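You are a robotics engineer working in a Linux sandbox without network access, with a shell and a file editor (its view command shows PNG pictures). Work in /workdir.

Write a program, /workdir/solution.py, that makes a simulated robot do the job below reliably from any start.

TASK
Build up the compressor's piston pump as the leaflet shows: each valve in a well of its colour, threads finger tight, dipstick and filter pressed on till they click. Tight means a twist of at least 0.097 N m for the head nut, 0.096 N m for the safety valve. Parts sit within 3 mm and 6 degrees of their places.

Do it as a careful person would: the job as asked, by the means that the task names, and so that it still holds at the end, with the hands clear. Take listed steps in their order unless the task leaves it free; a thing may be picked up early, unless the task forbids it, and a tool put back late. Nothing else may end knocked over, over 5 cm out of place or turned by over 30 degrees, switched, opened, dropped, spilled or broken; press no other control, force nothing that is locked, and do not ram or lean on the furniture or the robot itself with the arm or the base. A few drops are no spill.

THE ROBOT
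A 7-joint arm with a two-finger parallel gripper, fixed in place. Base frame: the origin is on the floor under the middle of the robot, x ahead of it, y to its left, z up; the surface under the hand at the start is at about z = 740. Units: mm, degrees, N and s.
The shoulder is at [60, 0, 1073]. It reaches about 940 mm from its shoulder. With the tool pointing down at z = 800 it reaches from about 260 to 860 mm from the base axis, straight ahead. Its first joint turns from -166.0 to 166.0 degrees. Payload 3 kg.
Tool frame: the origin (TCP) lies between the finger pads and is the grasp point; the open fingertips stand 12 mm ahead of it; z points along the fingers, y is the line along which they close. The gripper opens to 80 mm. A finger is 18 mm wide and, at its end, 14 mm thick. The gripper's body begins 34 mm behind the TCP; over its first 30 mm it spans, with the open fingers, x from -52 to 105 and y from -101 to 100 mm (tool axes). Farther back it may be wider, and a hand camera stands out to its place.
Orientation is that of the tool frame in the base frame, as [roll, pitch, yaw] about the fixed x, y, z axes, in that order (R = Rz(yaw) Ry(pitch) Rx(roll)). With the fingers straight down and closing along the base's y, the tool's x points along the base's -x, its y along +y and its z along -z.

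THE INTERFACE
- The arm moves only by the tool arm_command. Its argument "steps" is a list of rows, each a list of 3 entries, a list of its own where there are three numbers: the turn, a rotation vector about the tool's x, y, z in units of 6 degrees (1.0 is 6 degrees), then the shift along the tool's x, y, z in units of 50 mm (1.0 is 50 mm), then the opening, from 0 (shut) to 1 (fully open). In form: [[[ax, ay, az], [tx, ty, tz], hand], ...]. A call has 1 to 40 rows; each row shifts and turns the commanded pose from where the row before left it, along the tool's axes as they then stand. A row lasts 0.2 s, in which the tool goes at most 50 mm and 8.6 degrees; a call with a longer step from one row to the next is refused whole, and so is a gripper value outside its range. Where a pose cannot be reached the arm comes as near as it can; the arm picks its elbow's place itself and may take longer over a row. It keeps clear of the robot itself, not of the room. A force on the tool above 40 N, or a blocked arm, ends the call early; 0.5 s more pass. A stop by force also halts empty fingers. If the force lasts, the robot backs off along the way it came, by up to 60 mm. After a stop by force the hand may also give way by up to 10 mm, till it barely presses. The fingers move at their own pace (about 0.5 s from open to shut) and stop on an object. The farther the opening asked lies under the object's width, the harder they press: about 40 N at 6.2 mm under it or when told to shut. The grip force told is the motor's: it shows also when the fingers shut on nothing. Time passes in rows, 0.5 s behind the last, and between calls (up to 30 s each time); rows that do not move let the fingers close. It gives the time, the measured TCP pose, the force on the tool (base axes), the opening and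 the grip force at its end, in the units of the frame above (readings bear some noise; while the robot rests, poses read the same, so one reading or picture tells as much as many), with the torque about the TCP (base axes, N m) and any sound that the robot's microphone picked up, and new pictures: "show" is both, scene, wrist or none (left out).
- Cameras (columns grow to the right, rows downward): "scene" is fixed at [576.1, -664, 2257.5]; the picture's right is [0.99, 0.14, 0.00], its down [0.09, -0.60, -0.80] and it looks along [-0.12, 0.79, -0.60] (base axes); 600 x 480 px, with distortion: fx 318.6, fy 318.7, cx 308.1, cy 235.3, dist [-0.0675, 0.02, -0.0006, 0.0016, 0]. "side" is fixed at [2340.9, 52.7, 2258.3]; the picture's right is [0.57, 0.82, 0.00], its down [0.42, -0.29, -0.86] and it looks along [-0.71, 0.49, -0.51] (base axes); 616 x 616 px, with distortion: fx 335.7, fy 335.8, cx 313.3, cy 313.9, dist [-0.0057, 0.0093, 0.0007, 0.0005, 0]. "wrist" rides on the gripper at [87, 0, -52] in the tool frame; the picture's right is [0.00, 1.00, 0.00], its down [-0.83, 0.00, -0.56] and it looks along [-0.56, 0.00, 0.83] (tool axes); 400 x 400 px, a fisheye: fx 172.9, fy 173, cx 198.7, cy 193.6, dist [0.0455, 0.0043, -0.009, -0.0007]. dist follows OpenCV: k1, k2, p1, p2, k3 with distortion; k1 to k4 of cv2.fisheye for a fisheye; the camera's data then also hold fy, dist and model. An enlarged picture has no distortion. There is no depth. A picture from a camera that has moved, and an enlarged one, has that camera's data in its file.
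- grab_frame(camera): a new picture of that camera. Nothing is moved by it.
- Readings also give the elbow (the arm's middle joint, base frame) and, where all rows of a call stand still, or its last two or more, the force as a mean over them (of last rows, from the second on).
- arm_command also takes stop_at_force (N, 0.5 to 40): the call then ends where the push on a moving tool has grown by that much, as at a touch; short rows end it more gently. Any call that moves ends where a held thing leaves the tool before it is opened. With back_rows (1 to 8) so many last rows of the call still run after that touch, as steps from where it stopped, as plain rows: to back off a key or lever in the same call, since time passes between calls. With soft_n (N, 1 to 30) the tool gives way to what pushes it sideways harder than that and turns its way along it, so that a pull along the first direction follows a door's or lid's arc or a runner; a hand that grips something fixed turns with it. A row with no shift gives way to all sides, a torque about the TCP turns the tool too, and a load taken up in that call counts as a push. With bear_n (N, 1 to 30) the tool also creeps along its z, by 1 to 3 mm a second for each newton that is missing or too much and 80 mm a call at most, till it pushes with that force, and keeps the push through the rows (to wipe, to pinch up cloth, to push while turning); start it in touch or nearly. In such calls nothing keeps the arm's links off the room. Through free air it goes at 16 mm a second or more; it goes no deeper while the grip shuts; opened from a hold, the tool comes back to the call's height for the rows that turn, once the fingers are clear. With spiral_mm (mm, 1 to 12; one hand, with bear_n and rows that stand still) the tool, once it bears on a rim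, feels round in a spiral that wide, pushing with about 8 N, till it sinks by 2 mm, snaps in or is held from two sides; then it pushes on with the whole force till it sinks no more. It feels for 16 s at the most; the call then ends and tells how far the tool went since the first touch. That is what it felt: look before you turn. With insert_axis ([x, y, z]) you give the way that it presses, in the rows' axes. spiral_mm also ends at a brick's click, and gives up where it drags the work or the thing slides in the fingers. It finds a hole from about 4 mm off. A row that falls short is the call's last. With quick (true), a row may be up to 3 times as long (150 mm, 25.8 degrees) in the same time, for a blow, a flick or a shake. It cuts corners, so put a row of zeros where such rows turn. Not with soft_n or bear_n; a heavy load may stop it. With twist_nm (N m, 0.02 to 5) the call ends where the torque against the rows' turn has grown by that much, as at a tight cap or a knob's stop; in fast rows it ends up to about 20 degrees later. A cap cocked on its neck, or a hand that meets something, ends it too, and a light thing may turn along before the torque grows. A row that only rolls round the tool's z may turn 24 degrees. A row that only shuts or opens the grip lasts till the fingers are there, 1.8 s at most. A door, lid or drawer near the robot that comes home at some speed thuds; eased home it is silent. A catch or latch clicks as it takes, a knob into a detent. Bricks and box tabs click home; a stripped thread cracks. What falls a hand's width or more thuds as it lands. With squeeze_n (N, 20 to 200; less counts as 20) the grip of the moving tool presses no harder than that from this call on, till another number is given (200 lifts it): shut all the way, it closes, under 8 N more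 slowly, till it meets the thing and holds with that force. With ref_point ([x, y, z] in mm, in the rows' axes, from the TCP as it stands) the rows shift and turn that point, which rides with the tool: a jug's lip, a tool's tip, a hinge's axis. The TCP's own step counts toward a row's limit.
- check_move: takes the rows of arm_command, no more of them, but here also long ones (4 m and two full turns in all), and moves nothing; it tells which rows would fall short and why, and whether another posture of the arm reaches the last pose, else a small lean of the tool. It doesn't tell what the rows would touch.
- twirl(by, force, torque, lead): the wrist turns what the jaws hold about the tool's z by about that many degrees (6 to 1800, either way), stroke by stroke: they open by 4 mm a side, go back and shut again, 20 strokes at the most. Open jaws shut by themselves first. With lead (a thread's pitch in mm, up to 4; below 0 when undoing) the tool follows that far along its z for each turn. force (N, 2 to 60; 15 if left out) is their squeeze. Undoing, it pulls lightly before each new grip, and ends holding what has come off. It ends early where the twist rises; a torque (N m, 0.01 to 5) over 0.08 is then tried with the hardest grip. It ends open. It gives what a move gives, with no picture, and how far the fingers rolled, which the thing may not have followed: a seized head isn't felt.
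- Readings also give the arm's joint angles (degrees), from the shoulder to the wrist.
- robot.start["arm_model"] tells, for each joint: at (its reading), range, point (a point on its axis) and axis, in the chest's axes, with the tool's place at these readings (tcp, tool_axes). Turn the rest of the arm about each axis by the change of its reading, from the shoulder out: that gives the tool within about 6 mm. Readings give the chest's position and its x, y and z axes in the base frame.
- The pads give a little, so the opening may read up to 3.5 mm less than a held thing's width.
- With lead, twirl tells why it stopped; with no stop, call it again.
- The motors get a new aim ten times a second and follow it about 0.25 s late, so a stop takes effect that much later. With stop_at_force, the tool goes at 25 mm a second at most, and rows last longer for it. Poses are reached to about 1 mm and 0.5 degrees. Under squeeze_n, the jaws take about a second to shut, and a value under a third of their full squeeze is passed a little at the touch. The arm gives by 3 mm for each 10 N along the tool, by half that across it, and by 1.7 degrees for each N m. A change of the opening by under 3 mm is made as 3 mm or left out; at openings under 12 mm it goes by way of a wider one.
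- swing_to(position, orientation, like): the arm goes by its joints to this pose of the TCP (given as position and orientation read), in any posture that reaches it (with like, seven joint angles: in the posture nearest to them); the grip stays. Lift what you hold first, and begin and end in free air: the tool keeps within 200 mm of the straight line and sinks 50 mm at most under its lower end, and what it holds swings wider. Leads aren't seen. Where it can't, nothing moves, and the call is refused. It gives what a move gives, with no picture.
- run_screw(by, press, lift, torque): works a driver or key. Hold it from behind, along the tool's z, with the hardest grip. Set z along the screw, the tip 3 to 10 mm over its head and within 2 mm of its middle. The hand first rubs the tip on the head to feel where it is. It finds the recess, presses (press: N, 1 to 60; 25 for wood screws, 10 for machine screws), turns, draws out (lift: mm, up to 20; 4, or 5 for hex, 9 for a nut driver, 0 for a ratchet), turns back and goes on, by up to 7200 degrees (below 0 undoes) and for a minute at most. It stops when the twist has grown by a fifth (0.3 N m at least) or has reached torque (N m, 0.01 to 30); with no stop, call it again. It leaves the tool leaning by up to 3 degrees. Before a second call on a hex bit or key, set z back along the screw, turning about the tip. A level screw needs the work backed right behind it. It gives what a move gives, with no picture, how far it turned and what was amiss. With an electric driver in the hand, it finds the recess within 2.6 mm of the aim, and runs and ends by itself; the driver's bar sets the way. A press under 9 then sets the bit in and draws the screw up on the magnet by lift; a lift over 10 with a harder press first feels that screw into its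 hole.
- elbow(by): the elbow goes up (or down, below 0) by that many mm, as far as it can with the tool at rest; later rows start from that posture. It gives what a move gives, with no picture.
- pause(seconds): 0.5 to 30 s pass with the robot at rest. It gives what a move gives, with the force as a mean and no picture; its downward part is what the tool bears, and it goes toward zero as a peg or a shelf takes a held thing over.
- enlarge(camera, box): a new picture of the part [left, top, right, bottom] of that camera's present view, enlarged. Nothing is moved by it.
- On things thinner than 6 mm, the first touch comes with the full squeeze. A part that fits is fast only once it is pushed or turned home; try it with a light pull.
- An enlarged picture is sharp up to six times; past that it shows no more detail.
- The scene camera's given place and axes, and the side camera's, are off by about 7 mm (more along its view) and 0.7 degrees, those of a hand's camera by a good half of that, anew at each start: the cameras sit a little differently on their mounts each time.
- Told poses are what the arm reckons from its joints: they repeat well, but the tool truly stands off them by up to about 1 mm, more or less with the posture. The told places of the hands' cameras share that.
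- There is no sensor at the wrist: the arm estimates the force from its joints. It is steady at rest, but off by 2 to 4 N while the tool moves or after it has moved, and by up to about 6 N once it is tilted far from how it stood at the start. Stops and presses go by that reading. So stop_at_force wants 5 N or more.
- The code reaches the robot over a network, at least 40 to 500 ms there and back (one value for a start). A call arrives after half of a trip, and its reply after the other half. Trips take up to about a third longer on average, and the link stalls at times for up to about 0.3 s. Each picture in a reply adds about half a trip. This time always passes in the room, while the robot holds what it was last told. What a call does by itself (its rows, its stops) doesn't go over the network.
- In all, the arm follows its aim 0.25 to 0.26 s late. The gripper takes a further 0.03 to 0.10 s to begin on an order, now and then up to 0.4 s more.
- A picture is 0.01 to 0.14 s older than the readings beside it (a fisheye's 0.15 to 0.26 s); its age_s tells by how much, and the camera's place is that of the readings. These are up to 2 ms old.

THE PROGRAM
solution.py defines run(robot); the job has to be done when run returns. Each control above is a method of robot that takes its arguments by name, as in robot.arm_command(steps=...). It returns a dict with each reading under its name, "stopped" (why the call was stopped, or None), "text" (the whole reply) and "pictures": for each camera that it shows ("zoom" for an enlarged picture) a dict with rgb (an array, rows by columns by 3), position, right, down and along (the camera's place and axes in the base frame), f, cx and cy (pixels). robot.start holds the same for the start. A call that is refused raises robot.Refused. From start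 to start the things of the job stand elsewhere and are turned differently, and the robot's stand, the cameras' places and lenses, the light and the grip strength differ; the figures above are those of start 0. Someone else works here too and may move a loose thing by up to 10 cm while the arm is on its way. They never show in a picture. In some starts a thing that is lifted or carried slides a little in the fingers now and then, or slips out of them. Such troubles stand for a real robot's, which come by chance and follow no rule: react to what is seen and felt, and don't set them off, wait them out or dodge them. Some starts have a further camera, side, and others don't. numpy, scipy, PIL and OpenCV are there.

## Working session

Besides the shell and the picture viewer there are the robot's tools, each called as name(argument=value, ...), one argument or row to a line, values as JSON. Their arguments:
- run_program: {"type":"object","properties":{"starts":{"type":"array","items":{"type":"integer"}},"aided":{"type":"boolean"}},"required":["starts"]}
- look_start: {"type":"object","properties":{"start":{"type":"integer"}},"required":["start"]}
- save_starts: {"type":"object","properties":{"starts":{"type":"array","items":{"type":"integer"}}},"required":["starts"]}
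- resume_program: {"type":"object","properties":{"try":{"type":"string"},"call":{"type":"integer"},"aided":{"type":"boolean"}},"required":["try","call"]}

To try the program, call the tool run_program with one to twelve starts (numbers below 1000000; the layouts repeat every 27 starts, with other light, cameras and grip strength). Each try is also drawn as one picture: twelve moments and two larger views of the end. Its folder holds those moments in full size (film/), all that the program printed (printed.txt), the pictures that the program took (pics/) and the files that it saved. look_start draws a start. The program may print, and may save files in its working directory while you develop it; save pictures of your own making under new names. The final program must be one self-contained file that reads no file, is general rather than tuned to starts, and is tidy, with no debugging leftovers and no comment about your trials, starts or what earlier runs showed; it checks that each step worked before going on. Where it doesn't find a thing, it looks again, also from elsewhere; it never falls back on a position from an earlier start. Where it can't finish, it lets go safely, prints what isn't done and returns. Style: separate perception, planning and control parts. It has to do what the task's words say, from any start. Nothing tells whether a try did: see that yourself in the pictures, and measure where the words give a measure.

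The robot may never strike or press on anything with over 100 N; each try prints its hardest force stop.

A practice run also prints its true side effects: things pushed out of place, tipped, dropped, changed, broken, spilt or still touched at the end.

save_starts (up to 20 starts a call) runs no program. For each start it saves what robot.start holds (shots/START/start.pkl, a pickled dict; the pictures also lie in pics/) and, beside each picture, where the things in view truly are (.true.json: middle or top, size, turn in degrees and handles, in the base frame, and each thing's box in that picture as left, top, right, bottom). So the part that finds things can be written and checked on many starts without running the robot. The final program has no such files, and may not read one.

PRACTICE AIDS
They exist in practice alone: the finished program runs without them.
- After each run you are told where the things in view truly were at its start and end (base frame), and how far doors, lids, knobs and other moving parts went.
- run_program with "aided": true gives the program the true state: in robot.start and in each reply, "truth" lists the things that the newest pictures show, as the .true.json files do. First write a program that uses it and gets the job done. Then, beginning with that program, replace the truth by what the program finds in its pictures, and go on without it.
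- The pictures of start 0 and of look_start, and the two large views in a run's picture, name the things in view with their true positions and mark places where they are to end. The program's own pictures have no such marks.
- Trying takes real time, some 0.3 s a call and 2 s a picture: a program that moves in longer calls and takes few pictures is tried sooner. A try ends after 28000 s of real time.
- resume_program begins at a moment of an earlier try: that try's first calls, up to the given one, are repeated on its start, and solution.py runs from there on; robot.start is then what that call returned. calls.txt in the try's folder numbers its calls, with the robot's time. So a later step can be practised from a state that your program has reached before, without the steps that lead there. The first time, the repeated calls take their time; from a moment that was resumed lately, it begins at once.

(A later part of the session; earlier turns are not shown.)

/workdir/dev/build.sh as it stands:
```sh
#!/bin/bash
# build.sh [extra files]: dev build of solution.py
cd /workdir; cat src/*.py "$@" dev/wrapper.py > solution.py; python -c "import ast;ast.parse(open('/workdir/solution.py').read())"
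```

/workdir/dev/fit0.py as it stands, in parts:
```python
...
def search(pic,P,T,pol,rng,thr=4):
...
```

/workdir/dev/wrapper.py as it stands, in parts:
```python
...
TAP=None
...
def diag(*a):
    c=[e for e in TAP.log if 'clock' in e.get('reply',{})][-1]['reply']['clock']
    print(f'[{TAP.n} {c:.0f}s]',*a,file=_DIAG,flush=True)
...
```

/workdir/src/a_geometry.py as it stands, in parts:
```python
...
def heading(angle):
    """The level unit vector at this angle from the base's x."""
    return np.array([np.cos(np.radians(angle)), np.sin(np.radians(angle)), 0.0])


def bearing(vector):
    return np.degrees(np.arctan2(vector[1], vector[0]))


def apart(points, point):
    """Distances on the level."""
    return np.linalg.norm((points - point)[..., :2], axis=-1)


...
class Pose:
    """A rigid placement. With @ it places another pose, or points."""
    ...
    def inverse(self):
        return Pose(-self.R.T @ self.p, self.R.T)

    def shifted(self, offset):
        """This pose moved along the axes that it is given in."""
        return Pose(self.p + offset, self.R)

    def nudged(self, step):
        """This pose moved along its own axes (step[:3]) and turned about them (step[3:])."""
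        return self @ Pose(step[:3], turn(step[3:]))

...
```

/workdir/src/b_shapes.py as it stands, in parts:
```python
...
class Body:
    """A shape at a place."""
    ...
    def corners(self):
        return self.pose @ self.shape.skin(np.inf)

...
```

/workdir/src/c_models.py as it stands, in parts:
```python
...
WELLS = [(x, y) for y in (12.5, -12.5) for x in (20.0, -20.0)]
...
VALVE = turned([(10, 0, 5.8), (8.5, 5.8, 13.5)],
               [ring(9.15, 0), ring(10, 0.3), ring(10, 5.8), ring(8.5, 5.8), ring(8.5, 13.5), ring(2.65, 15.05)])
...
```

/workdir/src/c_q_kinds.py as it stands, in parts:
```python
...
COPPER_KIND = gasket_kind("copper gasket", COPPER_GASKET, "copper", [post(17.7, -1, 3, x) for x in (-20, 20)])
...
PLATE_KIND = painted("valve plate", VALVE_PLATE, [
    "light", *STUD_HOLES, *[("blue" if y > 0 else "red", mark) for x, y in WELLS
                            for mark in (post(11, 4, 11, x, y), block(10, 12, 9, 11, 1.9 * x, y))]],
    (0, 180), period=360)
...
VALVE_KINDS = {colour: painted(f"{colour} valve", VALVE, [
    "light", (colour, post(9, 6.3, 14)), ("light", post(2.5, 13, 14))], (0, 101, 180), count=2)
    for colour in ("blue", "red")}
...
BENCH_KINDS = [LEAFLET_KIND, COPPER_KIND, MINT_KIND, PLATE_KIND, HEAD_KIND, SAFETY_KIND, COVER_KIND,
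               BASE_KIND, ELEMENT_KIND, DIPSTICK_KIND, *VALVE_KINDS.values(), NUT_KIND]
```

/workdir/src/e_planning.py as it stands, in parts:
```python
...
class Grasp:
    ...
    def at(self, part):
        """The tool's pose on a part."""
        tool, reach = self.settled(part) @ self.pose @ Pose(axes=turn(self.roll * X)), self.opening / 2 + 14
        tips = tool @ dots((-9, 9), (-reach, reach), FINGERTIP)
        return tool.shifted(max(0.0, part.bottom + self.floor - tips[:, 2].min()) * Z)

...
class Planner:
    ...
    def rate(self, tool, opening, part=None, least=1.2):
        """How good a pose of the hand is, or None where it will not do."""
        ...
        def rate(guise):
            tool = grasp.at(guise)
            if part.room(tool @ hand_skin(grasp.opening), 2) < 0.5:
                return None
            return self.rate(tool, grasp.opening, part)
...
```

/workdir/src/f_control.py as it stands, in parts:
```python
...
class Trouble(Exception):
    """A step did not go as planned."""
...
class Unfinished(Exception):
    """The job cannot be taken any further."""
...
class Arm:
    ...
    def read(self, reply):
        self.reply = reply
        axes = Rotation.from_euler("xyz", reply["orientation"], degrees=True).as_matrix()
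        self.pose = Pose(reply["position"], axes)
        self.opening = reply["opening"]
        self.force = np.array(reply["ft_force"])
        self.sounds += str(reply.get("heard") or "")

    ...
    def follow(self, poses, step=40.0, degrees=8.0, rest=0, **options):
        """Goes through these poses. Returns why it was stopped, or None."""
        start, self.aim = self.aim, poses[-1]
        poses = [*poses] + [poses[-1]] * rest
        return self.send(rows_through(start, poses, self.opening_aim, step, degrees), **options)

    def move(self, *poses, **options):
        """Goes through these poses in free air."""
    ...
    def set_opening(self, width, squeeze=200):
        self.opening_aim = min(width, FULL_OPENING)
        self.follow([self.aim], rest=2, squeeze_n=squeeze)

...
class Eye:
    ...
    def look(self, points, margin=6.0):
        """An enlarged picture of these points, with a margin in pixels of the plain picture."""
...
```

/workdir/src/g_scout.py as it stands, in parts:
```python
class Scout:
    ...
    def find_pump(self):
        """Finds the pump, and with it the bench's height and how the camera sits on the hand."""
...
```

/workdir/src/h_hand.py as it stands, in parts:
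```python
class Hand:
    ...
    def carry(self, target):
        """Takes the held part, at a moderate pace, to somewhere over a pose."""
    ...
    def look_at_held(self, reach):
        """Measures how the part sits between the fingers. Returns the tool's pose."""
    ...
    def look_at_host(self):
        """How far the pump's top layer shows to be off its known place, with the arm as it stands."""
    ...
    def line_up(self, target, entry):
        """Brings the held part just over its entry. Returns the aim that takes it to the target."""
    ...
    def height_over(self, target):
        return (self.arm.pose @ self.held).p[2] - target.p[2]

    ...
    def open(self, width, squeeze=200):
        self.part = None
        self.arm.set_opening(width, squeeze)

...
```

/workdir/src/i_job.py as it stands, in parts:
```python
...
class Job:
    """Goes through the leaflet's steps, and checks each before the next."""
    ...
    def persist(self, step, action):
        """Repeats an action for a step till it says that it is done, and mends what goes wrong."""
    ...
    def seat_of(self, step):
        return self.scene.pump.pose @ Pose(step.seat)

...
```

```bash
cd /workdir && cp -r src src_old6 && cat > dev/xv.py <<'E'


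# ---- dev experiment: valves that catch on the rim of their well ----
def _xrun(s):
    s.scout.find_pump(); s.scout.search([COPPER_KIND,PLATE_KIND,VALVE_KINDS['blue']])
    s.scout.search(BENCH_KINDS)
    for step in (s.steps[0],s.steps[2]): s.persist(step,s.fit)
    step=s.steps[3]; rng=np.random.default_rng(int(abs(s.scene.pump.pose.p[0])*1000)); n0=TAP.n; hand,arm=s.hand,s.arm
    def true_z():
        T=[t for t in TAP.last_truth if t['name']=='intake valve']; t=min(T,key=lambda t:apart(np.array(t['centre']),s.seat_of(step).p)); return t['centre'][2],t['tilt']
    def xinsert(step,target):
        hand.carry(target.shifted(16*Z)); target=target.shifted(hand.look_at_host())
        while TAP.n-n0<330:
            off=rng.uniform(.6,1.9)*heading(rng.uniform(0,360))
            aim=hand.line_up(target.shifted(off),6)
            if not s.planner.rate(target@hand.held.inverse(),17,hand.part,-1.5) or abs((hand.grasp.pose@hand.held).tilt)>5: raise Trouble('slid')
            st=arm.follow([aim.shifted(2*Z)],step=1,rest=1,stop_at_force=8)
            if not st: st=arm.follow([aim],step=1,rest=2,stop_at_force=8)
            hand.look_at_held(.6); h=hand.height_over(target); at=(arm.pose@hand.held).p-target.p
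            if h>2.5:
                m=rng.choice(['R','L','W'])
                if m=='L': arm.follow([arm.aim.shifted(1.0*Z)],rest=1)
                arm.set_opening(21,40)
                if m=='W':
                    c=arm.aim; arm.follow([c.nudged([0,y,0,0,0,0]) for y in (2.2,-2.2,0)],step=1,rest=1,stop_at_force=8)
                s.eye.look(Body(VALVE,target).corners(),10)
                diag('XV',m,'off %.1f'%np.linalg.norm(off),'at',at.round(1),'true',true_z(),(st or '')[-40:] if '40 N' in (st or '') else '')
                if true_z()[0]>865:
                    arm.follow([Pose(np.r_[target.p[:2]-(arm.pose@hand.held).p[:2]+arm.aim.p[:2],arm.aim.p[2]],arm.aim.R)],rest=1); arm.set_opening(0,40)
                    arm.move(arm.aim.shifted(12*Z),step=6); hand.look_at_held(2.5); continue
                arm.follow([(target@hand.grasp.pose)],step=2,rest=1,stop_at_force=8); arm.set_opening(0,40); hand.held=hand.grasp.pose.inverse()
            else: diag('XV free off %.1f'%np.linalg.norm(off),'at',at.round(1))
            arm.move(arm.aim.shifted(16*Z),step=6)
        raise Unfinished('enough')
    hand.insert=xinsert
    s.steps=[step]; s.persist(step,s.fit)
Job.run=_xrun
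E
dev/build.sh dev/xv.py
```

```text
(no output)
```

run_program(
  starts=[0,2,7,8,11,16,20,22],
  aided=true,
)

```text
start 0: the program ran to its end; ended at 412 s after 328 calls; force stops 0; side effects: none; picture: runs/044_start0/film.png
truly, at the start (base frame, mm): copper gasket middle [88.0, 481.0, 755.0], turned -46.0 degrees; valve plate middle [317.0, 739.0, 745.0], turned -150.0 degrees; delivery valve middle [257.0, 482.0, 747.0], turned -173.0 degrees; intake valve middle [302.0, 253.0, 747.0], turned 45.0 degrees; head gasket middle [157.0, 548.0, 755.0], turned -46.0 degrees; cylinder head middle [615.0, 148.0, 767.0], turned -135.0 degrees; pleated element middle [487.0, 229.0, 751.0], turned 71.0 degrees; pump dipstick middle [-29.0, 677.0, 750.0], turned 128.0 degrees; safety valve middle [117.0, 704.0, 793.0], turned -28.0 degrees; filter base middle [726.0, 67.0, 749.0], turned 106.0 degrees; filter cover middle [752.0, 304.0, 754.0], turned -50.0 degrees; gasket rest middle [122.0, 515.0, 747.0], turned -46.0 degrees; drilled block middle [131.0, 730.0, 760.0], turned -28.0 degrees
truly, at the end (base frame, mm): copper gasket middle [424.0, 424.0, 853.0], turned -45.0 degrees; valve plate middle [425.0, 424.0, 859.0], turned -45.0 degrees; intake valve middle [447.0, 419.0, 864.0], turned -11.0 degrees; intake valve middle [302.0, 253.0, 747.0], turned 45.0 degrees; head gasket middle [157.0, 548.0, 755.0], turned -46.0 degrees; cylinder head middle [615.0, 148.0, 767.0], turned -135.0 degrees; pleated element middle [487.0, 229.0, 751.0], turned 71.0 degrees; head nut middle [362.0, 249.0, 745.0], turned -137.0 degrees; head nut middle [509.0, 100.0, 745.0], turned 14.0 degrees; head nut middle [552.0, 453.0, 745.0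], turned -147.0 degrees; pump dipstick middle [-29.0, 677.0, 750.0], turned 128.0 degrees; filter base middle [726.0, 67.0, 749.0], turned 106.0 degrees; filter cover middle [752.0, 304.0, 754.0], turned -50.0 degrees; leaflet middle [682.0, 608.0, 873.0], turned -47.0 degrees; gasket rest middle [122.0, 515.0, 747.0], turned -46.0 degrees
The blue valve: it slipped out of the fingers.
cpu 71 s, 328 calls

start 2: the program ran to its end; ended at 426 s after 307 calls; force stops 0; side effects: none; picture: runs/044_start2/film.png
truly, at the start (base frame, mm): copper gasket middle [223.0, 575.0, 755.0], turned -38.0 degrees; valve plate middle [371.0, 737.0, 745.0], turned -170.0 degrees; delivery valve middle [483.0, 334.0, 747.0], turned 142.0 degrees; intake valve middle [664.0, 322.0, 747.0], turned -16.0 degrees; intake valve middle [763.0, 190.0, 747.0], turned -151.0 degrees; head gasket middle [282.0, 650.0, 755.0], turned -38.0 degrees; cylinder head middle [793.0, 337.0, 767.0], turned 30.0 degrees; pleated element middle [679.0, 162.0, 751.0], turned 74.0 degrees; pump dipstick middle [403.0, 412.0, 750.0], turned -58.0 degrees; safety valve middle [149.0, 754.0, 793.0], turned -52.0 degrees; filter base middle [706.0, 425.0, 749.0], turned 143.0 degrees; filter cover middle [501.0, 216.0, 754.0], turned 163.0 degrees
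truly, at the end (base frame, mm): copper gasket middle [495.0, 495.0, 853.0], turned -44.0 degrees; valve plate middle [495.0, 495.0, 859.0], turned -45.0 degrees; delivery valve middle [624.0, 569.0, 747.0], turned -125.0 degrees; delivery valve middle [483.0, 334.0, 747.0], turned 142.0 degrees; intake valve middle [519.0, 490.0, 864.0], turned 4.0 degrees; intake valve middle [763.0, 190.0, 747.0], turned -151.0 degrees; head gasket middle [282.0, 650.0, 755.0], turned -38.0 degrees; cylinder head middle [793.0, 337.0, 767.0], turned 30.0 degrees; pleated element middle [679.0, 162.0, 751.0], turned 74.0 degrees; head nut middle [562.0, 155.0, 745.0], turned -84.0 degrees; head nut middle [435.0, 303.0, 745.0], turned 20.0 degrees; pump dipstick middle [403.0, 412.0, 750.0], turned -58.0 degrees; safety valve middle [149.0, 754.0, 793.0], turned -52.0 degrees; filter base middle [706.0, 425.0, 749.0], turned 143.0 degrees; filter cover middle [501.0, 216.0, 754.0], turned 163.0 degrees; leaflet middle [612.0, 794.0, 873.0], turned -38.0 degrees
The blue valve: it slipped out of the fingers.
cpu 67 s, 307 calls

start 7: the program ran to its end; ended at 813 s after 453 calls; force stops 0; side effects: none; picture: runs/044_start7/film.png
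truly, at the start (base frame, mm): copper gasket middle [106.0, 400.0, 755.0], turned -37.0 degrees; valve plate middle [286.0, 560.0, 745.0], turned -47.0 degrees; delivery valve middle [459.0, 186.0, 747.0], turned 130.0 degrees; delivery valve middle [582.0, 119.0, 747.0], turned -2.0 degrees; intake valve middle [383.0, 240.0, 747.0], turned 128.0 degrees; intake valve middle [653.0, -47.0, 747.0], turned 25.0 degrees; head gasket middle [164.0, 477.0, 755.0], turned -37.0 degrees; cylinder head middle [729.0, 196.0, 767.0], turned -173.0 degrees; pleated element middle [329.0, 216.0, 751.0], turned -53.0 degrees; head nut middle [282.0, 445.0, 745.0], turned 40.0 degrees; head nut middle [444.0, 573.0, 745.0], turned 78.0 degrees; head nut middle [298.0, 258.0, 745.0], turned 64.0 degrees; head nut middle [596.0, 171.0, 745.0], turned -170.0 degrees; pump dipstick middle [70.0, 642.0, 750.0], turned 50.0 degrees; safety valve middle [163.0, 658.0, 793.0], turned -54.0 degrees; filter base middle [600.0, 285.0, 749.0], turned 41.0 degrees
truly, at the end (base frame, mm): copper gasket middle [425.0, 353.0, 853.0], turned -45.0 degrees; valve plate middle [424.0, 353.0, 859.0], turned -45.0 degrees; delivery valve middle [459.0, 186.0, 747.0], turned 130.0 degrees; delivery valve middle [582.0, 119.0, 747.0], turned -2.0 degrees; intake valve middle [383.0, 240.0, 747.0], turned 128.0 degrees; intake valve middle [672.0, -97.0, 747.0], turned 42.0 degrees; head gasket middle [164.0, 477.0, 755.0], turned -37.0 degrees; cylinder head middle [729.0, 196.0, 767.0], turned -173.0 degrees; pleated element middle [329.0, 216.0, 751.0], turned -53.0 degrees; head nut middle [282.0, 445.0, 745.0], turned 40.0 degrees; head nut middle [444.0, 573.0, 745.0], turned 78.0 degrees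; head nut middle [298.0, 258.0, 745.0], turned 64.0 degrees; head nut middle [596.0, 171.0, 745.0], turned -170.0 degrees; pump dipstick middle [70.0, 642.0, 750.0], turned 50.0 degrees; safety valve middle [163.0, 658.0, 793.0], turned -54.0 degrees; filter base middle [600.0, 285.0, 749.0], turned 41.0 degrees
The blue valve: slid.
The blue valve: it is not where it was.
The blue valve: it cannot be made out between the fingers.
The blue valve: it cannot be made out between the fingers.
Stopped: enough.
Not done: blue valve
cpu 68 s, 453 calls

start 8: the program ran to its end; ended at 394 s after 311 calls; force stops 0; side effects: none; picture: runs/044_start8/film.png
truly, at the start (base frame, mm): copper gasket middle [-6.0, 560.0, 755.0], turned -45.0 degrees; valve plate middle [160.0, 735.0, 745.0], turned -102.0 degrees; delivery valve middle [141.0, 499.0, 747.0], turned -22.0 degrees; delivery valve middle [446.0, 203.0, 747.0], turned 5.0 degrees; intake valve middle [471.0, 310.0, 747.0], turned 37.0 degrees; intake valve middle [499.0, 164.0, 747.0], turned 108.0 degrees; head gasket middle [62.0, 628.0, 755.0], turned -45.0 degrees; cylinder head middle [603.0, 388.0, 767.0], turned -37.0 degrees; pleated element middle [168.0, 374.0, 751.0], turned 103.0 degrees; pump dipstick middle [170.0, 590.0, 750.0], turned -174.0 degrees; safety valve middle [-8.0, 716.0, 793.0], turned -44.0 degrees; filter base middle [455.0, 419.0, 749.0], turned 15.0 degrees; filter cover middle [394.0, 251.0, 754.0], turned 155.0 degrees; gasket rest middle [28.0, 594.0, 747.0], turned -45.0 degrees
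truly, at the end (base frame, mm): copper gasket middle [282.0, 495.0, 853.0], turned -45.0 degrees; valve plate middle [282.0, 495.0, 859.0], turned -45.0 degrees; delivery valve middle [141.0, 499.0, 747.0], turned -22.0 degrees; delivery valve middle [446.0, 203.0, 747.0], turned 5.0 degrees; intake valve middle [304.0, 490.0, 864.0], turned 77.0 degrees; intake valve middle [499.0, 164.0, 747.0], turned 108.0 degrees; head gasket middle [62.0, 628.0, 755.0], turned -45.0 degrees; cylinder head middle [603.0, 388.0, 767.0], turned -37.0 degrees; pleated element middle [168.0, 374.0, 751.0], turned 103.0 degrees; head nut middle [286.0, 303.0, 745.0], turned 62.0 degrees; head nut middle [364.0, 318.0, 745.0], turned -26.0 degrees; head nut middle [308.0, 201.0, 745.0], turned -56.0 degrees; head nut middle [308.0, 631.0, 745.0], turned -125.0 degrees; pump dipstick middle [170.0, 590.0, 750.0], turned -174.0 degrees; safety valve middle [-8.0, 716.0, 793.0], turned -44.0 degrees; filter base middle [455.0, 419.0, 749.0], turned 15.0 degrees
The blue valve: it slipped out of the fingers.
cpu 66 s, 311 calls

start 11: the program ran to its end; ended at 565 s after 461 calls; force stops 0; side effects: none; picture: runs/044_start11/film.png
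truly, at the start (base frame, mm): copper gasket middle [194.0, 460.0, 755.0], turned -32.0 degrees; valve plate middle [417.0, 637.0, 745.0], turned -172.0 degrees; delivery valve middle [393.0, 267.0, 747.0], turned -67.0 degrees; delivery valve middle [691.0, 197.0, 747.0], turned -4.0 degrees; intake valve middle [525.0, 175.0, 747.0], turned 17.0 degrees; intake valve middle [606.0, 296.0, 747.0], turned -147.0 degrees; head gasket middle [244.0, 542.0, 755.0], turned -32.0 degrees; cylinder head middle [780.0, 307.0, 767.0], turned 45.0 degrees; pleated element middle [586.0, 228.0, 751.0], turned -44.0 degrees; pump dipstick middle [279.0, 770.0, 750.0], turned -138.0 degrees; filter base middle [497.0, 257.0, 749.0], turned -126.0 degrees; filter cover middle [676.0, 97.0, 754.0], turned -71.0 degrees
truly, at the end (base frame, mm): copper gasket middle [496.0, 424.0, 853.0], turned -45.0 degrees; valve plate middle [496.0, 424.0, 859.0], turned -45.0 degrees; delivery valve middle [393.0, 267.0, 747.0], turned -67.0 degrees; delivery valve middle [691.0, 197.0, 747.0], turned -4.0 degrees; intake valve middle [519.0, 419.0, 864.0], turned 24.0 degrees; intake valve middle [606.0, 296.0, 747.0], turned -147.0 degrees; head gasket middle [244.0, 542.0, 755.0], turned -32.0 degrees; cylinder head middle [780.0, 307.0, 767.0], turned 45.0 degrees; pleated element middle [586.0, 228.0, 751.0], turned -44.0 degrees; head nut middle [522.0, 115.0, 745.0], turned 148.0 degrees; head nut middle [593.0, 130.0, 745.0], turned 164.0 degrees; head nut middle [725.0, 337.0, 745.0], turned -130.0 degrees; pump dipstick middle [279.0, 770.0, 750.0], turned -138.0 degrees; safety valve middle [128.0, 646.0, 793.0], turned -35.0 degrees; filter base middle [497.0, 257.0, 749.0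], turned -126.0 degrees; filter cover middle [676.0, 97.0, 754.0], turned -71.0 degrees
The blue valve: it slipped out of the fingers.
cpu 76 s, 461 calls

start 16: the program ran to its end; ended at 599 s after 400 calls; force stops 1, the hardest at 40 N; side effects: none; picture: runs/044_start16/film.png
truly, at the start (base frame, mm): copper gasket middle [344.0, 407.0, 755.0], turned -44.0 degrees; valve plate middle [509.0, 543.0, 745.0], turned -51.0 degrees; delivery valve middle [631.0, 1.0, 747.0], turned 147.0 degrees; delivery valve middle [529.0, 233.0, 747.0], turned 44.0 degrees; intake valve middle [866.0, 33.0, 747.0], turned -70.0 degrees; intake valve middle [716.0, 84.0, 747.0], turned -30.0 degrees; head gasket middle [411.0, 476.0, 755.0], turned -44.0 degrees; cylinder head middle [853.0, 206.0, 767.0], turned -48.0 degrees; pleated element middle [743.0, 341.0, 751.0], turned -31.0 degrees; head nut middle [182.0, 500.0, 745.0], turned -108.0 degrees; head nut middle [772.0, 302.0, 745.0], turned 33.0 degrees; head nut middle [612.0, 156.0, 745.0], turned 32.0 degrees; head nut middle [511.0, 101.0, 745.0], turned 61.0 degrees; pump dipstick middle [166.0, 576.0, 750.0], turned 130.0 degrees; safety valve middle [323.0, 613.0, 793.0], turned -70.0 degrees; filter base middle [640.0, 106.0, 749.0], turned -142.0 degrees
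truly, at the end (base frame, mm): copper gasket middle [601.0, 319.0, 853.0], turned -45.0 degrees; valve plate middle [601.0, 318.0, 859.0], turned -45.0 degrees; delivery valve middle [631.0, 1.0, 747.0], turned 147.0 degrees; delivery valve middle [529.0, 233.0, 747.0], turned 44.0 degrees; intake valve middle [866.0, 33.0, 747.0], turned -70.0 degrees; intake valve middle [624.0, 314.0, 864.0], turned 60.0 degrees; head gasket middle [411.0, 476.0, 755.0], turned -44.0 degrees; cylinder head middle [853.0, 206.0, 767.0], turned -48.0 degrees; pleated element middle [743.0, 341.0, 751.0], turned -31.0 degrees; head nut middle [772.0, 302.0, 745.0], turned 33.0 degrees; head nut middle [612.0, 156.0, 745.0], turned 32.0 degrees; head nut middle [511.0, 101.0, 745.0], turned 61.0 degrees; pump dipstick middle [166.0, 576.0, 750.0], turned 130.0 degrees; safety valve middle [323.0, 613.0, 793.0], turned -70.0 degrees; filter base middle [640.0, 106.0, 749.0], turned -142.0 degrees; filter cover middle [838.0, 96.0, 754.0], turned -173.0 degrees
The blue valve: slid.
The blue valve: it slipped out of the fingers.
cpu 67 s, 400 calls

start 20: the program ran to its end; ended at 470 s after 331 calls; force stops 0; side effects: none; picture: runs/044_start20/film.png
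truly, at the start (base frame, mm): copper gasket middle [63.0, 574.0, 755.0], turned -49.0 degrees; valve plate middle [352.0, 658.0, 745.0], turned 145.0 degrees; delivery valve middle [251.0, 386.0, 747.0], turned 107.0 degrees; delivery valve middle [483.0, 572.0, 747.0], turned -151.0 degrees; intake valve middle [576.0, 66.0, 747.0], turned 123.0 degrees; intake valve middle [640.0, 381.0, 747.0], turned -53.0 degrees; head gasket middle [135.0, 637.0, 755.0], turned -49.0 degrees; cylinder head middle [602.0, 282.0, 767.0], turned 138.0 degrees; pleated element middle [466.0, 273.0, 751.0], turned 33.0 degrees; head nut middle [435.0, 352.0, 745.0], turned -59.0 degrees; head nut middle [198.0, 452.0, 745.0], turned 117.0 degrees; head nut middle [243.0, 439.0, 745.0], turned 56.0 degrees; head nut middle [330.0, 256.0, 745.0], turned -5.0 degrees; pump dipstick middle [-74.0, 762.0, 750.0], turned 169.0 degrees; safety valve middle [16.0, 764.0, 793.0], turned -31.0 degrees; filter base middle [280.0, 320.0, 749.0], turned -83.0 degrees
truly, at the end (base frame, mm): copper gasket middle [354.0, 495.0, 853.0], turned -45.0 degrees; valve plate middle [354.0, 495.0, 859.0], turned -45.0 degrees; delivery valve middle [251.0, 386.0, 747.0], turned 107.0 degrees; delivery valve middle [483.0, 572.0, 747.0], turned -151.0 degrees; intake valve middle [377.0, 489.0, 864.0], turned 157.0 degrees; intake valve middle [640.0, 381.0, 747.0], turned -53.0 degrees; head gasket middle [135.0, 637.0, 755.0], turned -49.0 degrees; cylinder head middle [602.0, 282.0, 767.0], turned 138.0 degrees; pleated element middle [466.0, 273.0, 751.0], turned 33.0 degrees; head nut middle [435.0, 352.0, 745.0], turned -59.0 degrees; head nut middle [198.0, 452.0, 745.0], turned 117.0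 degrees; head nut middle [243.0, 439.0, 745.0], turned 56.0 degrees; head nut middle [330.0, 256.0, 745.0], turned -5.0 degrees; pump dipstick middle [-74.0, 762.0, 750.0], turned 169.0 degrees; safety valve middle [16.0, 764.0, 793.0], turned -31.0 degrees; filter base middle [280.0, 320.0, 749.0], turned -83.0 degrees
The blue valve: it slipped out of the fingers.
cpu 75 s, 331 calls

start 22: the program ran to its end; ended at 556 s after 452 calls; force stops 2, the hardest at 40 N; side effects: none; picture: runs/044_start22/film.png
truly, at the start (base frame, mm): copper gasket middle [119.0, 529.0, 755.0], turned -53.0 degrees; valve plate middle [331.0, 626.0, 745.0], turned -3.0 degrees; delivery valve middle [545.0, 122.0, 747.0], turned -85.0 degrees; delivery valve middle [580.0, 92.0, 747.0], turned -80.0 degrees; intake valve middle [476.0, 222.0, 747.0], turned 170.0 degrees; intake valve middle [657.0, 143.0, 747.0], turned 156.0 degrees; head gasket middle [196.0, 586.0, 755.0], turned -53.0 degrees; cylinder head middle [632.0, 352.0, 767.0], turned 66.0 degrees; pleated element middle [635.0, 24.0, 751.0], turned 40.0 degrees; pump dipstick middle [290.0, 448.0, 750.0], turned -163.0 degrees; safety valve middle [87.0, 702.0, 793.0], turned -83.0 degrees; filter base middle [712.0, 271.0, 749.0], turned -3.0 degrees; filter cover middle [744.0, 16.0, 754.0], turned 113.0 degrees; gasket rest middle [158.0, 558.0, 747.0], turned -53.0 degrees
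truly, at the end (base frame, mm): copper gasket middle [424.0, 424.0, 853.0], turned -45.0 degrees; valve plate middle [425.0, 424.0, 859.0], turned -45.0 degrees; delivery valve middle [545.0, 122.0, 747.0], turned -85.0 degrees; delivery valve middle [580.0, 92.0, 747.0], turned -80.0 degrees; intake valve middle [476.0, 222.0, 747.0], turned 170.0 degrees; intake valve middle [389.0, 238.0, 747.0], turned -179.0 degrees; head gasket middle [196.0, 586.0, 755.0], turned -53.0 degrees; cylinder head middle [632.0, 352.0, 767.0], turned 66.0 degrees; pleated element middle [635.0, 24.0, 751.0], turned 40.0 degrees; head nut middle [333.0, 324.0, 745.0], turned -71.0 degrees; head nut middle [295.0, 352.0, 745.0], turned 50.0 degrees; head nut middle [209.0, 465.0, 745.0], turned 179.0 degrees; pump dipstick middle [290.0, 448.0, 750.0], turned -163.0 degrees; safety valve middle [87.0, 702.0, 793.0], turned -83.0 degrees; filter base middle [712.0, 271.0, 749.0], turned -3.0 degrees; filter cover middle [744.0, 16.0, 754.0], turned 113.0 degrees
Stopped: enough.
Not done: blue valve
While standing down: it slipped out of the fingers.
cpu 38 s, 452 calls
```

```bash
cd /workdir && cat runs/044_start*/diag.txt | grep "XV" | cut -d']' -f2- | sort -k2,2 -k4,4n | cut -c1-90 | awk '{print}' | head -150; cat runs/044_start*/diag.txt | grep "XV free" | wc -l
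```

```text
 XV L off 0.6 at [0.7 0.2 6.5] true (864.0, 0) 
 XV L off 0.6 at [0.7 0.3 6. ] true (864.0, 0) 
 XV L off 0.6 at [0.9 1.  5.2] true (864.0, 0) 
 XV L off 0.8 at [ 0.8 -0.5  5.8] true (864.0, 0) 
 XV L off 0.8 at [0.7 0.3 7.1] true (864.0, 0) 
 XV L off 0.8 at [0.9 0.6 6.6] true (864.0, 0) 
 XV L off 1.0 at [-0.1  0.4  6.6] true (864.0, 0) 
 XV L off 1.0 at [-0.3  0.2  6. ] true (864.0, 0) 
 XV L off 1.0 at [0.9 0.3 5.6] true (864.0, 0) 
 XV L off 1.1 at [0.6 1.7 5.3] true (864.0, 0) 
 XV L off 1.1 at [0.7 0.6 6.2] true (864.0, 0) 
 XV L off 1.2 at [0.3 0.8 4.9] true (864.0, 0) 
 XV L off 1.3 at [ 0.8 -0.3  6.6] true (864.0, 0) 
 XV L off 1.3 at [ 0.8 -0.6  5.7] true (864.0, 0) 
 XV L off 1.3 at [-0.9  0.3  6.1] true (864.0, 0) 
 XV L off 1.3 at [0.1 0.3 6.6] true (864.0, 0) 
 XV L off 1.3 at [0.3 0.6 5.7] true (864.0, 0) 
 XV L off 1.4 at [1.1 0.2 6.5] true (864.0, 0) 
 XV L off 1.5 at [-0.6  0.8  6.4] true (864.0, 0) 
 XV L off 1.5 at [1.1 1.  6.1] true (864.0, 0) 
 XV L off 1.5 at [2.4 0.3 7.3] true (868.0, 31) 
 XV L off 1.6 at [-0.4 -0.1  5.7] true (864.0, 0) 
 XV L off 1.7 at [ 0.5 -0.   6.7] true (864.0, 0) 
 XV L off 1.7 at [ 2.2 -0.8  7.2] true (868.0, 39) 
 XV L off 1.7 at [-1.1 -0.1  5.7] true (864.0, 0) 
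 XV L off 1.7 at [1.  0.2 5.1] true (864.0, 0) 
 XV L off 1.7 at [1.5 1.4 4.7] true (864.0, 0) 
 XV L off 1.8 at [ 0.5 -1.1  6.1] true (864.0, 0) 
 XV L off 1.8 at [-1.4  1.   7.2] true (864.0, 0) 
 XV L off 1.8 at [2.  0.2 7.6] true (868.0, 35) 
 XV L off 1.9 at [-0.   1.8  5.2] true (864.0, 0) 
 XV R off 0.6 at [ 0.3 -0.8  6.2] true (864.0, 0) 
 XV R off 0.7 at [ 0.3 -0.4  5.9] true (864.0, 0) 
 XV R off 0.7 at [0.2 1.2 6. ] true (864.0, 0) 
 XV R off 0.8 at [-0.4  0.4  5.6] true (864.0, 0) 
 XV R off 0.8 at [-0.6  0.3  6.3] true (864.0, 0) 
 XV R off 0.8 at [1.1 1.6 7.7] true (868.0, 36) 
 XV R off 0.9 at [-0.5 -0.4  5.9] true (864.0, 0) 
 XV R off 0.9 at [0.9 0.2 6.5] true (864.0, 0) 
 XV R off 1.1 at [0.6 0.4 5.8] true (864.0, 0) 
 XV R off 1.2 at [ 0.5 -0.2  6.6] true (864.0, 0) 
 XV R off 1.2 at [ 1.  -0.1  5.7] true (864.0, 0) 
 XV R off 1.2 at [-0.9  0.5  6.5] true (864.0, 0) 
 XV R off 1.2 at [0.5 1.2 5.8] true (864.0, 0) 
 XV R off 1.3 at [ 1.9 -0.1  7.5] true (867.0, 27) 
 XV R off 1.3 at [-0.1  0.7  5.2] true (864.0, 0) 
 XV R off 1.3 at [-0.2 -0.4  5.4] true (864.0, 0) 
 XV R off 1.4 at [0.7 0.3 5.6] true (864.0, 0) 
 XV R off 1.4 at [1.2 0.4 6.6] true (864.0, 0) 
 XV R off 1.5 at [ 0.7 -0.7  5.2] true (864.0, 0) 
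 XV R off 1.5 at [-1.   2.   7.5] true (864.0, 0) 
 XV R off 1.5 at [1.5 1.  6.8] true (864.0, 0) 
 XV R off 1.6 at [ 1.4 -0.9  7.7] true (864.0, 0) 
 XV R off 1.6 at [0.8 1.2 6.9] true (864.0, 0) 
 XV R off 1.7 at [-0.4  1.5  6.7] true (864.0, 0) 
 XV R off 1.7 at [1.6 0.2 6.2] true (864.0, 0) 
 XV R off 1.8 at [ 2.5 -0.   7.3] true (869.0, 8) 
 XV R off 1.8 at [0.9 1.3 6.7] true (864.0, 0) 
 XV R off 1.8 at [1.1 0.1 6.9] true (864.0, 0) 
 XV R off 1.8 at [1.4 0.2 6.8] true (864.0, 0) 
 XV W off 0.6 at [ 0.6 -0.1  6.2] true (864.0, 0) 
 XV W off 0.6 at [0.5 0.7 5.5] true (864.0, 0) 
 XV W off 0.7 at [ 0.4 -0.4  6.7] true (864.0, 0) 
 XV W off 0.7 at [0.8 0.9 6.5] true (864.0, 0) 
 XV W off 0.8 at [0.2 1.1 5.5] true (864.0, 0) 
 XV W off 1.0 at [0.1 0.2 5.9] true (864.0, 0) 
 XV W off 1.0 at [1.  1.2 5.9] true (864.0, 0) 
 XV W off 1.1 at [-0.4 -0.8  6. ] true (864.0, 0) 
 XV W off 1.2 at [0.  0.  5.8] true (864.0, 0) 
 XV W off 1.2 at [0.1 1.1 6.2] true (864.0, 0) 
 XV W off 1.2 at [1. 1. 7.] true (864.0, 0) 
 XV W off 1.3 at [0.6 0.6 6.1] true (864.0, 0) 
 XV W off 1.3 at [1.3 0.8 5.4] true (864.0, 0) 
 XV W off 1.4 at [ 0.3 -1.4  6.7] true (864.0, 0) e commanded pose is now the measured one
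 XV W off 1.4 at [ 0.4 -1.5  5.9] true (864.0, 0) 
 XV W off 1.4 at [-0.  1.  6.] true (864.0, 0) 
 XV W off 1.4 at [-0.6  0.6  6.4] true (864.0, 0) 
 XV W off 1.4 at [0.1 0.8 6.7] true (864.0, 0) 
 XV W off 1.5 at [ 1.1 -0.4  5.8] true (864.0, 0) 
 XV W off 1.5 at [1.4 1.5 5.6] true (864.0, 0) 
 XV W off 1.6 at [ 2.  -4.1  4.6] true (864.0, 0) 
 XV W off 1.6 at [-0.2  1.8  5.6] true (864.0, 0) 
 XV W off 1.6 at [1.6 1.8 7.2] true (867.0, 28) 
 XV W off 1.7 at [ 1.3 -0.1  6.2] true (864.0, 0) 
 XV W off 1.7 at [-0.5  1.7  7.6] true (864.0, 0) 
 XV W off 1.7 at [0.3 2.2 5.2] true (864.0, 0) 
 XV W off 1.7 at [0.8 2.  7.3] true (867.0, 28) 
 XV W off 1.7 at [1.1 1.3 7.8] true (864.0, 0) 
 XV W off 1.8 at [ 0.5 -0.4  6.1] true (864.0, 0) 
 XV W off 1.8 at [-0.9 -0.8  5.9] true (864.0, 0) 
 XV W off 1.8 at [0.3 1.2 6.7] true (864.0, 0) 
 XV W off 1.8 at [1.5 0.4 7. ] true (864.0, 0) 
 XV W off 1.9 at [-1.6  1.6  7.5] true (864.0, 0) 
 XV free off 0.6 at [-0.2 -0.9  1.2]
 XV free off 0.6 at [-0.4  1.4 -0.6]
 XV free off 0.6 at [-0.4 -0.3  0.7]
 XV free off 0.6 at [-0.5 -0.7  1. ]
 XV free off 0.6 at [-0.8 -0.1  1.1]
 XV free off 0.7 at [ 0.2 -0.3  0.4]
 XV free off 0.7 at [ 0.2 -0.7  0.7]
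 XV free off 0.7 at [ 0.9 -0.7  0.7]
 XV free off 0.7 at [-0.1  1.6 -0.6]
 XV free off 0.7 at [-0.2 -1.7  1.3]
 XV free off 0.7 at [-0.5 -0.2  0.2]
 XV free off 0.7 at [-0.6 -0.8  0.6]
 XV free off 0.7 at [-1.   1.6 -1. ]
 XV free off 0.7 at [1.4 0.5 0.3]
 XV free off 0.8 at [ 0.   0.3 -0.4]
 XV free off 0.8 at [ 0.3 -0.2  0.3]
 XV free off 0.8 at [-0.2 -0.1  0.5]
 XV free off 0.8 at [-0.8  2.6  0.2]
 XV free off 0.8 at [-0.8 -0.5  0.4]
 XV free off 0.8 at [-0.9 -0.8  0.6]
 XV free off 0.8 at [-1.1 -2.  -1. ]
 XV free off 0.8 at [-1.4 -0.7  1. ]
 XV free off 0.8 at [0.4 2.1 0.3]
 XV free off 0.9 at [ 0.6 -0.5  0.4]
 XV free off 0.9 at [-0.4  0.5  0.1]
 XV free off 0.9 at [-0.8 -0.1  0.6]
 XV free off 0.9 at [-1.5 -1.2  1. ]
 XV free off 1.0 at [ 0.9 -1.1  0.6]
 XV free off 1.0 at [-0.5  0.6  0.3]
 XV free off 1.0 at [-0.8 -0.1  0.9]
 XV free off 1.1 at [ 0.1 -0.6  0.2]
 XV free off 1.1 at [-0.4  0.4  0.1]
 XV free off 1.1 at [-0.5 -0.   0.4]
 XV free off 1.1 at [-0.6  0.1 -0.7]
 XV free off 1.1 at [-0.6 -0.2  0.1]
 XV free off 1.1 at [-0.6 -1.2  0.4]
 XV free off 1.1 at [-0.7 -0.8  0.9]
 XV free off 1.1 at [-1.1  1.2  0.2]
 XV free off 1.1 at [-1.2  0.3  0.8]
 XV free off 1.1 at [1.  0.2 0.7]
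 XV free off 1.2 at [ 0.2 -0.5  0.1]
 XV free off 1.2 at [ 0.5  0.5 -0.4]
 XV free off 1.2 at [-0.5  0.5  0.7]
 XV free off 1.2 at [-0.8 -0.4  0.5]
 XV free off 1.3 at [-0.7 -1.1  0.7]
 XV free off 1.3 at [-0.8 -1.2  0.7]
 XV free off 1.3 at [-1.  -1.6  0.9]
 XV free off 1.4 at [ 0.1  0.2 -0. ]
 XV free off 1.4 at [ 0.1 -1.   0. ]
 XV free off 1.4 at [-0.9  0.8 -0.4]
 XV free off 1.4 at [-0.9 -0.3  0.7]
 XV free off 1.4 at [-1.  -0.2  0.6]
 XV free off 1.4 at [-1.2  1.2 -0.1]
 XV free off 1.4 at [-1.3 -0.  -0.6]
 XV free off 1.5 at [ 1.2 -0.8  0.1]
 XV free off 1.5 at [ 1.2 -1.2  1.2]
 XV free off 1.5 at [-0.  -1.9  0.9]
70
```

```bash
cd /workdir/dev && cat > vb.py <<'E'
from lib import *
rows=[]
for d in sorted(glob.glob('/workdir/runs/04[013]_start*')):
    try: log=pickle.load(open(d+'/log.pkl','rb'))
    except Exception as e: continue
    S=[v for e in log for k,v in e.get('tags',[]) if k=='scene']
    if not S: continue
    pump=Pose(*S[0]['pump']); host=np.zeros(3); last=None; caught=0
    for n,e in enumerate(log):
        for k,v in e.get('tags',[]):
            if k=='host': host=v['off']*(1,1,0)*(v['agreement']>.6); caught=0
        for f in e.get('fits',[]):
            if f[0]==['VALVE'] and 'pic' in e and e['pic']['opening']<18:
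                p=pump.inverse()@(f[2][0]-host); w=min(WELLS,key=lambda w:np.hypot(*(p[:2]-w)))
                if np.hypot(*(p[:2]-w))<3 and abs(p[2]-5.5)<2:
                    tool=Pose(*e['pic']['tool']); off=np.r_[p[:2]-w,0]
                    rows.append([*w,*off[:2],*(tool.R.T@pump.R@off)[:2],p[2]-5.5,*(pump.R.T@host)[:2],bearing(pump.R.T@tool.R[:,0])])
R=np.array(rows)
for w in WELLS:
    m=(R[:,0]==w[0])&(R[:,1]==w[1]); print(w,m.sum(),'pump xy, tool xy, z, host',R[m,2:9].mean(0),'sd',R[m,2:9].std(0), np.unique(np.round(R[m,9]/20)*20,return_counts=True))
E
python vb.py
```

```text
(20.0, 12.5) 26 pump xy, tool xy, z, host [-0.18  0.14 -0.22 -0.03  0.26  0.04  0.18] sd [0.84 0.6  0.93 0.45 0.74 0.57 0.47] (array([-40., -20.]), array([17,  9]))
(-20.0, 12.5) 26 pump xy, tool xy, z, host [-0.22  0.39 -0.41 -0.17  0.39  0.06  0.32] sd [0.66 0.66 0.86 0.35 0.56 0.53 0.55] (array([-60., -40., -20.]), array([ 3, 13, 10]))
(20.0, -12.5) 27 pump xy, tool xy, z, host [-0.14  0.11 -0.18  0.07  0.62  0.19  0.43] sd [0.46 0.55 0.57 0.43 0.4  0.48 0.55] (array([-80., -60.]), array([ 1, 26]))
(-20.0, -12.5) 27 pump xy, tool xy, z, host [ 0.1  -0.21  0.22  0.07  0.72  0.11  0.33] sd [0.52 0.7  0.74 0.47 0.4  0.48 0.5 ] (array([-100.,  -60.]), array([ 1, 26]))
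```

```bash
cd /workdir && python - <<'E'
import glob,re,collections,numpy as np
D=collections.defaultdict(list)
for f in sorted(glob.glob('runs/04[013]_start*/diag.txt')+glob.glob('runs/03[6-9]_start*/diag.txt')):
    k=None; L=open(f).read().split('\n')
    for i,l in enumerate(L):
        m=re.search(r'\] ([A-Z ]+) direct',l)
        if m: k=m.group(1)
        m=re.search(r'inspect off=\[(.*)\] agreement=([\d.]+)',l)
        if m: D[k].append((float(m.group(2)),f[5:16],l[:8]))
for k,v in D.items():
    a=np.array([x[0] for x in v]); print(k,len(a),np.percentile(a,[0,2,10,50]).round(2),[x for x in v if x[0]<.55][:8])
E
```

```text
COPPER GASKET 36 [0.91 0.91 0.92 0.95] []
DIPSTICK 35 [0.67 0.68 0.71 0.73] []
VALVE PLATE 34 [0.62 0.63 0.72 0.76] []
BLUE VALVE 60 [0.92 0.92 0.94 0.96] []
RED VALVE 60 [0.91 0.92 0.94 0.97] []
HEAD GASKET 30 [0.81 0.83 0.87 0.91] []
CYLINDER HEAD 29 [0.71 0.72 0.77 0.82] []
HEAD NUT 99 [0.   0.76 0.85 0.91] [(0.0, '041_start17', '[402 760')]
SAFETY VALVE 20 [0.81 0.81 0.81 0.85] []
FILTER BASE 20 [0.7  0.72 0.75 0.77] []
FILTER ELEMENT 20 [0.96 0.96 0.97 0.98] []
FILTER COVER 20 [0.52 0.53 0.54 0.65] [(0.54, '040_start12', '[717 144'), (0.54, '041_start22', '[802 153'), (0.52, '043_start8/', '[804 158')]
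```

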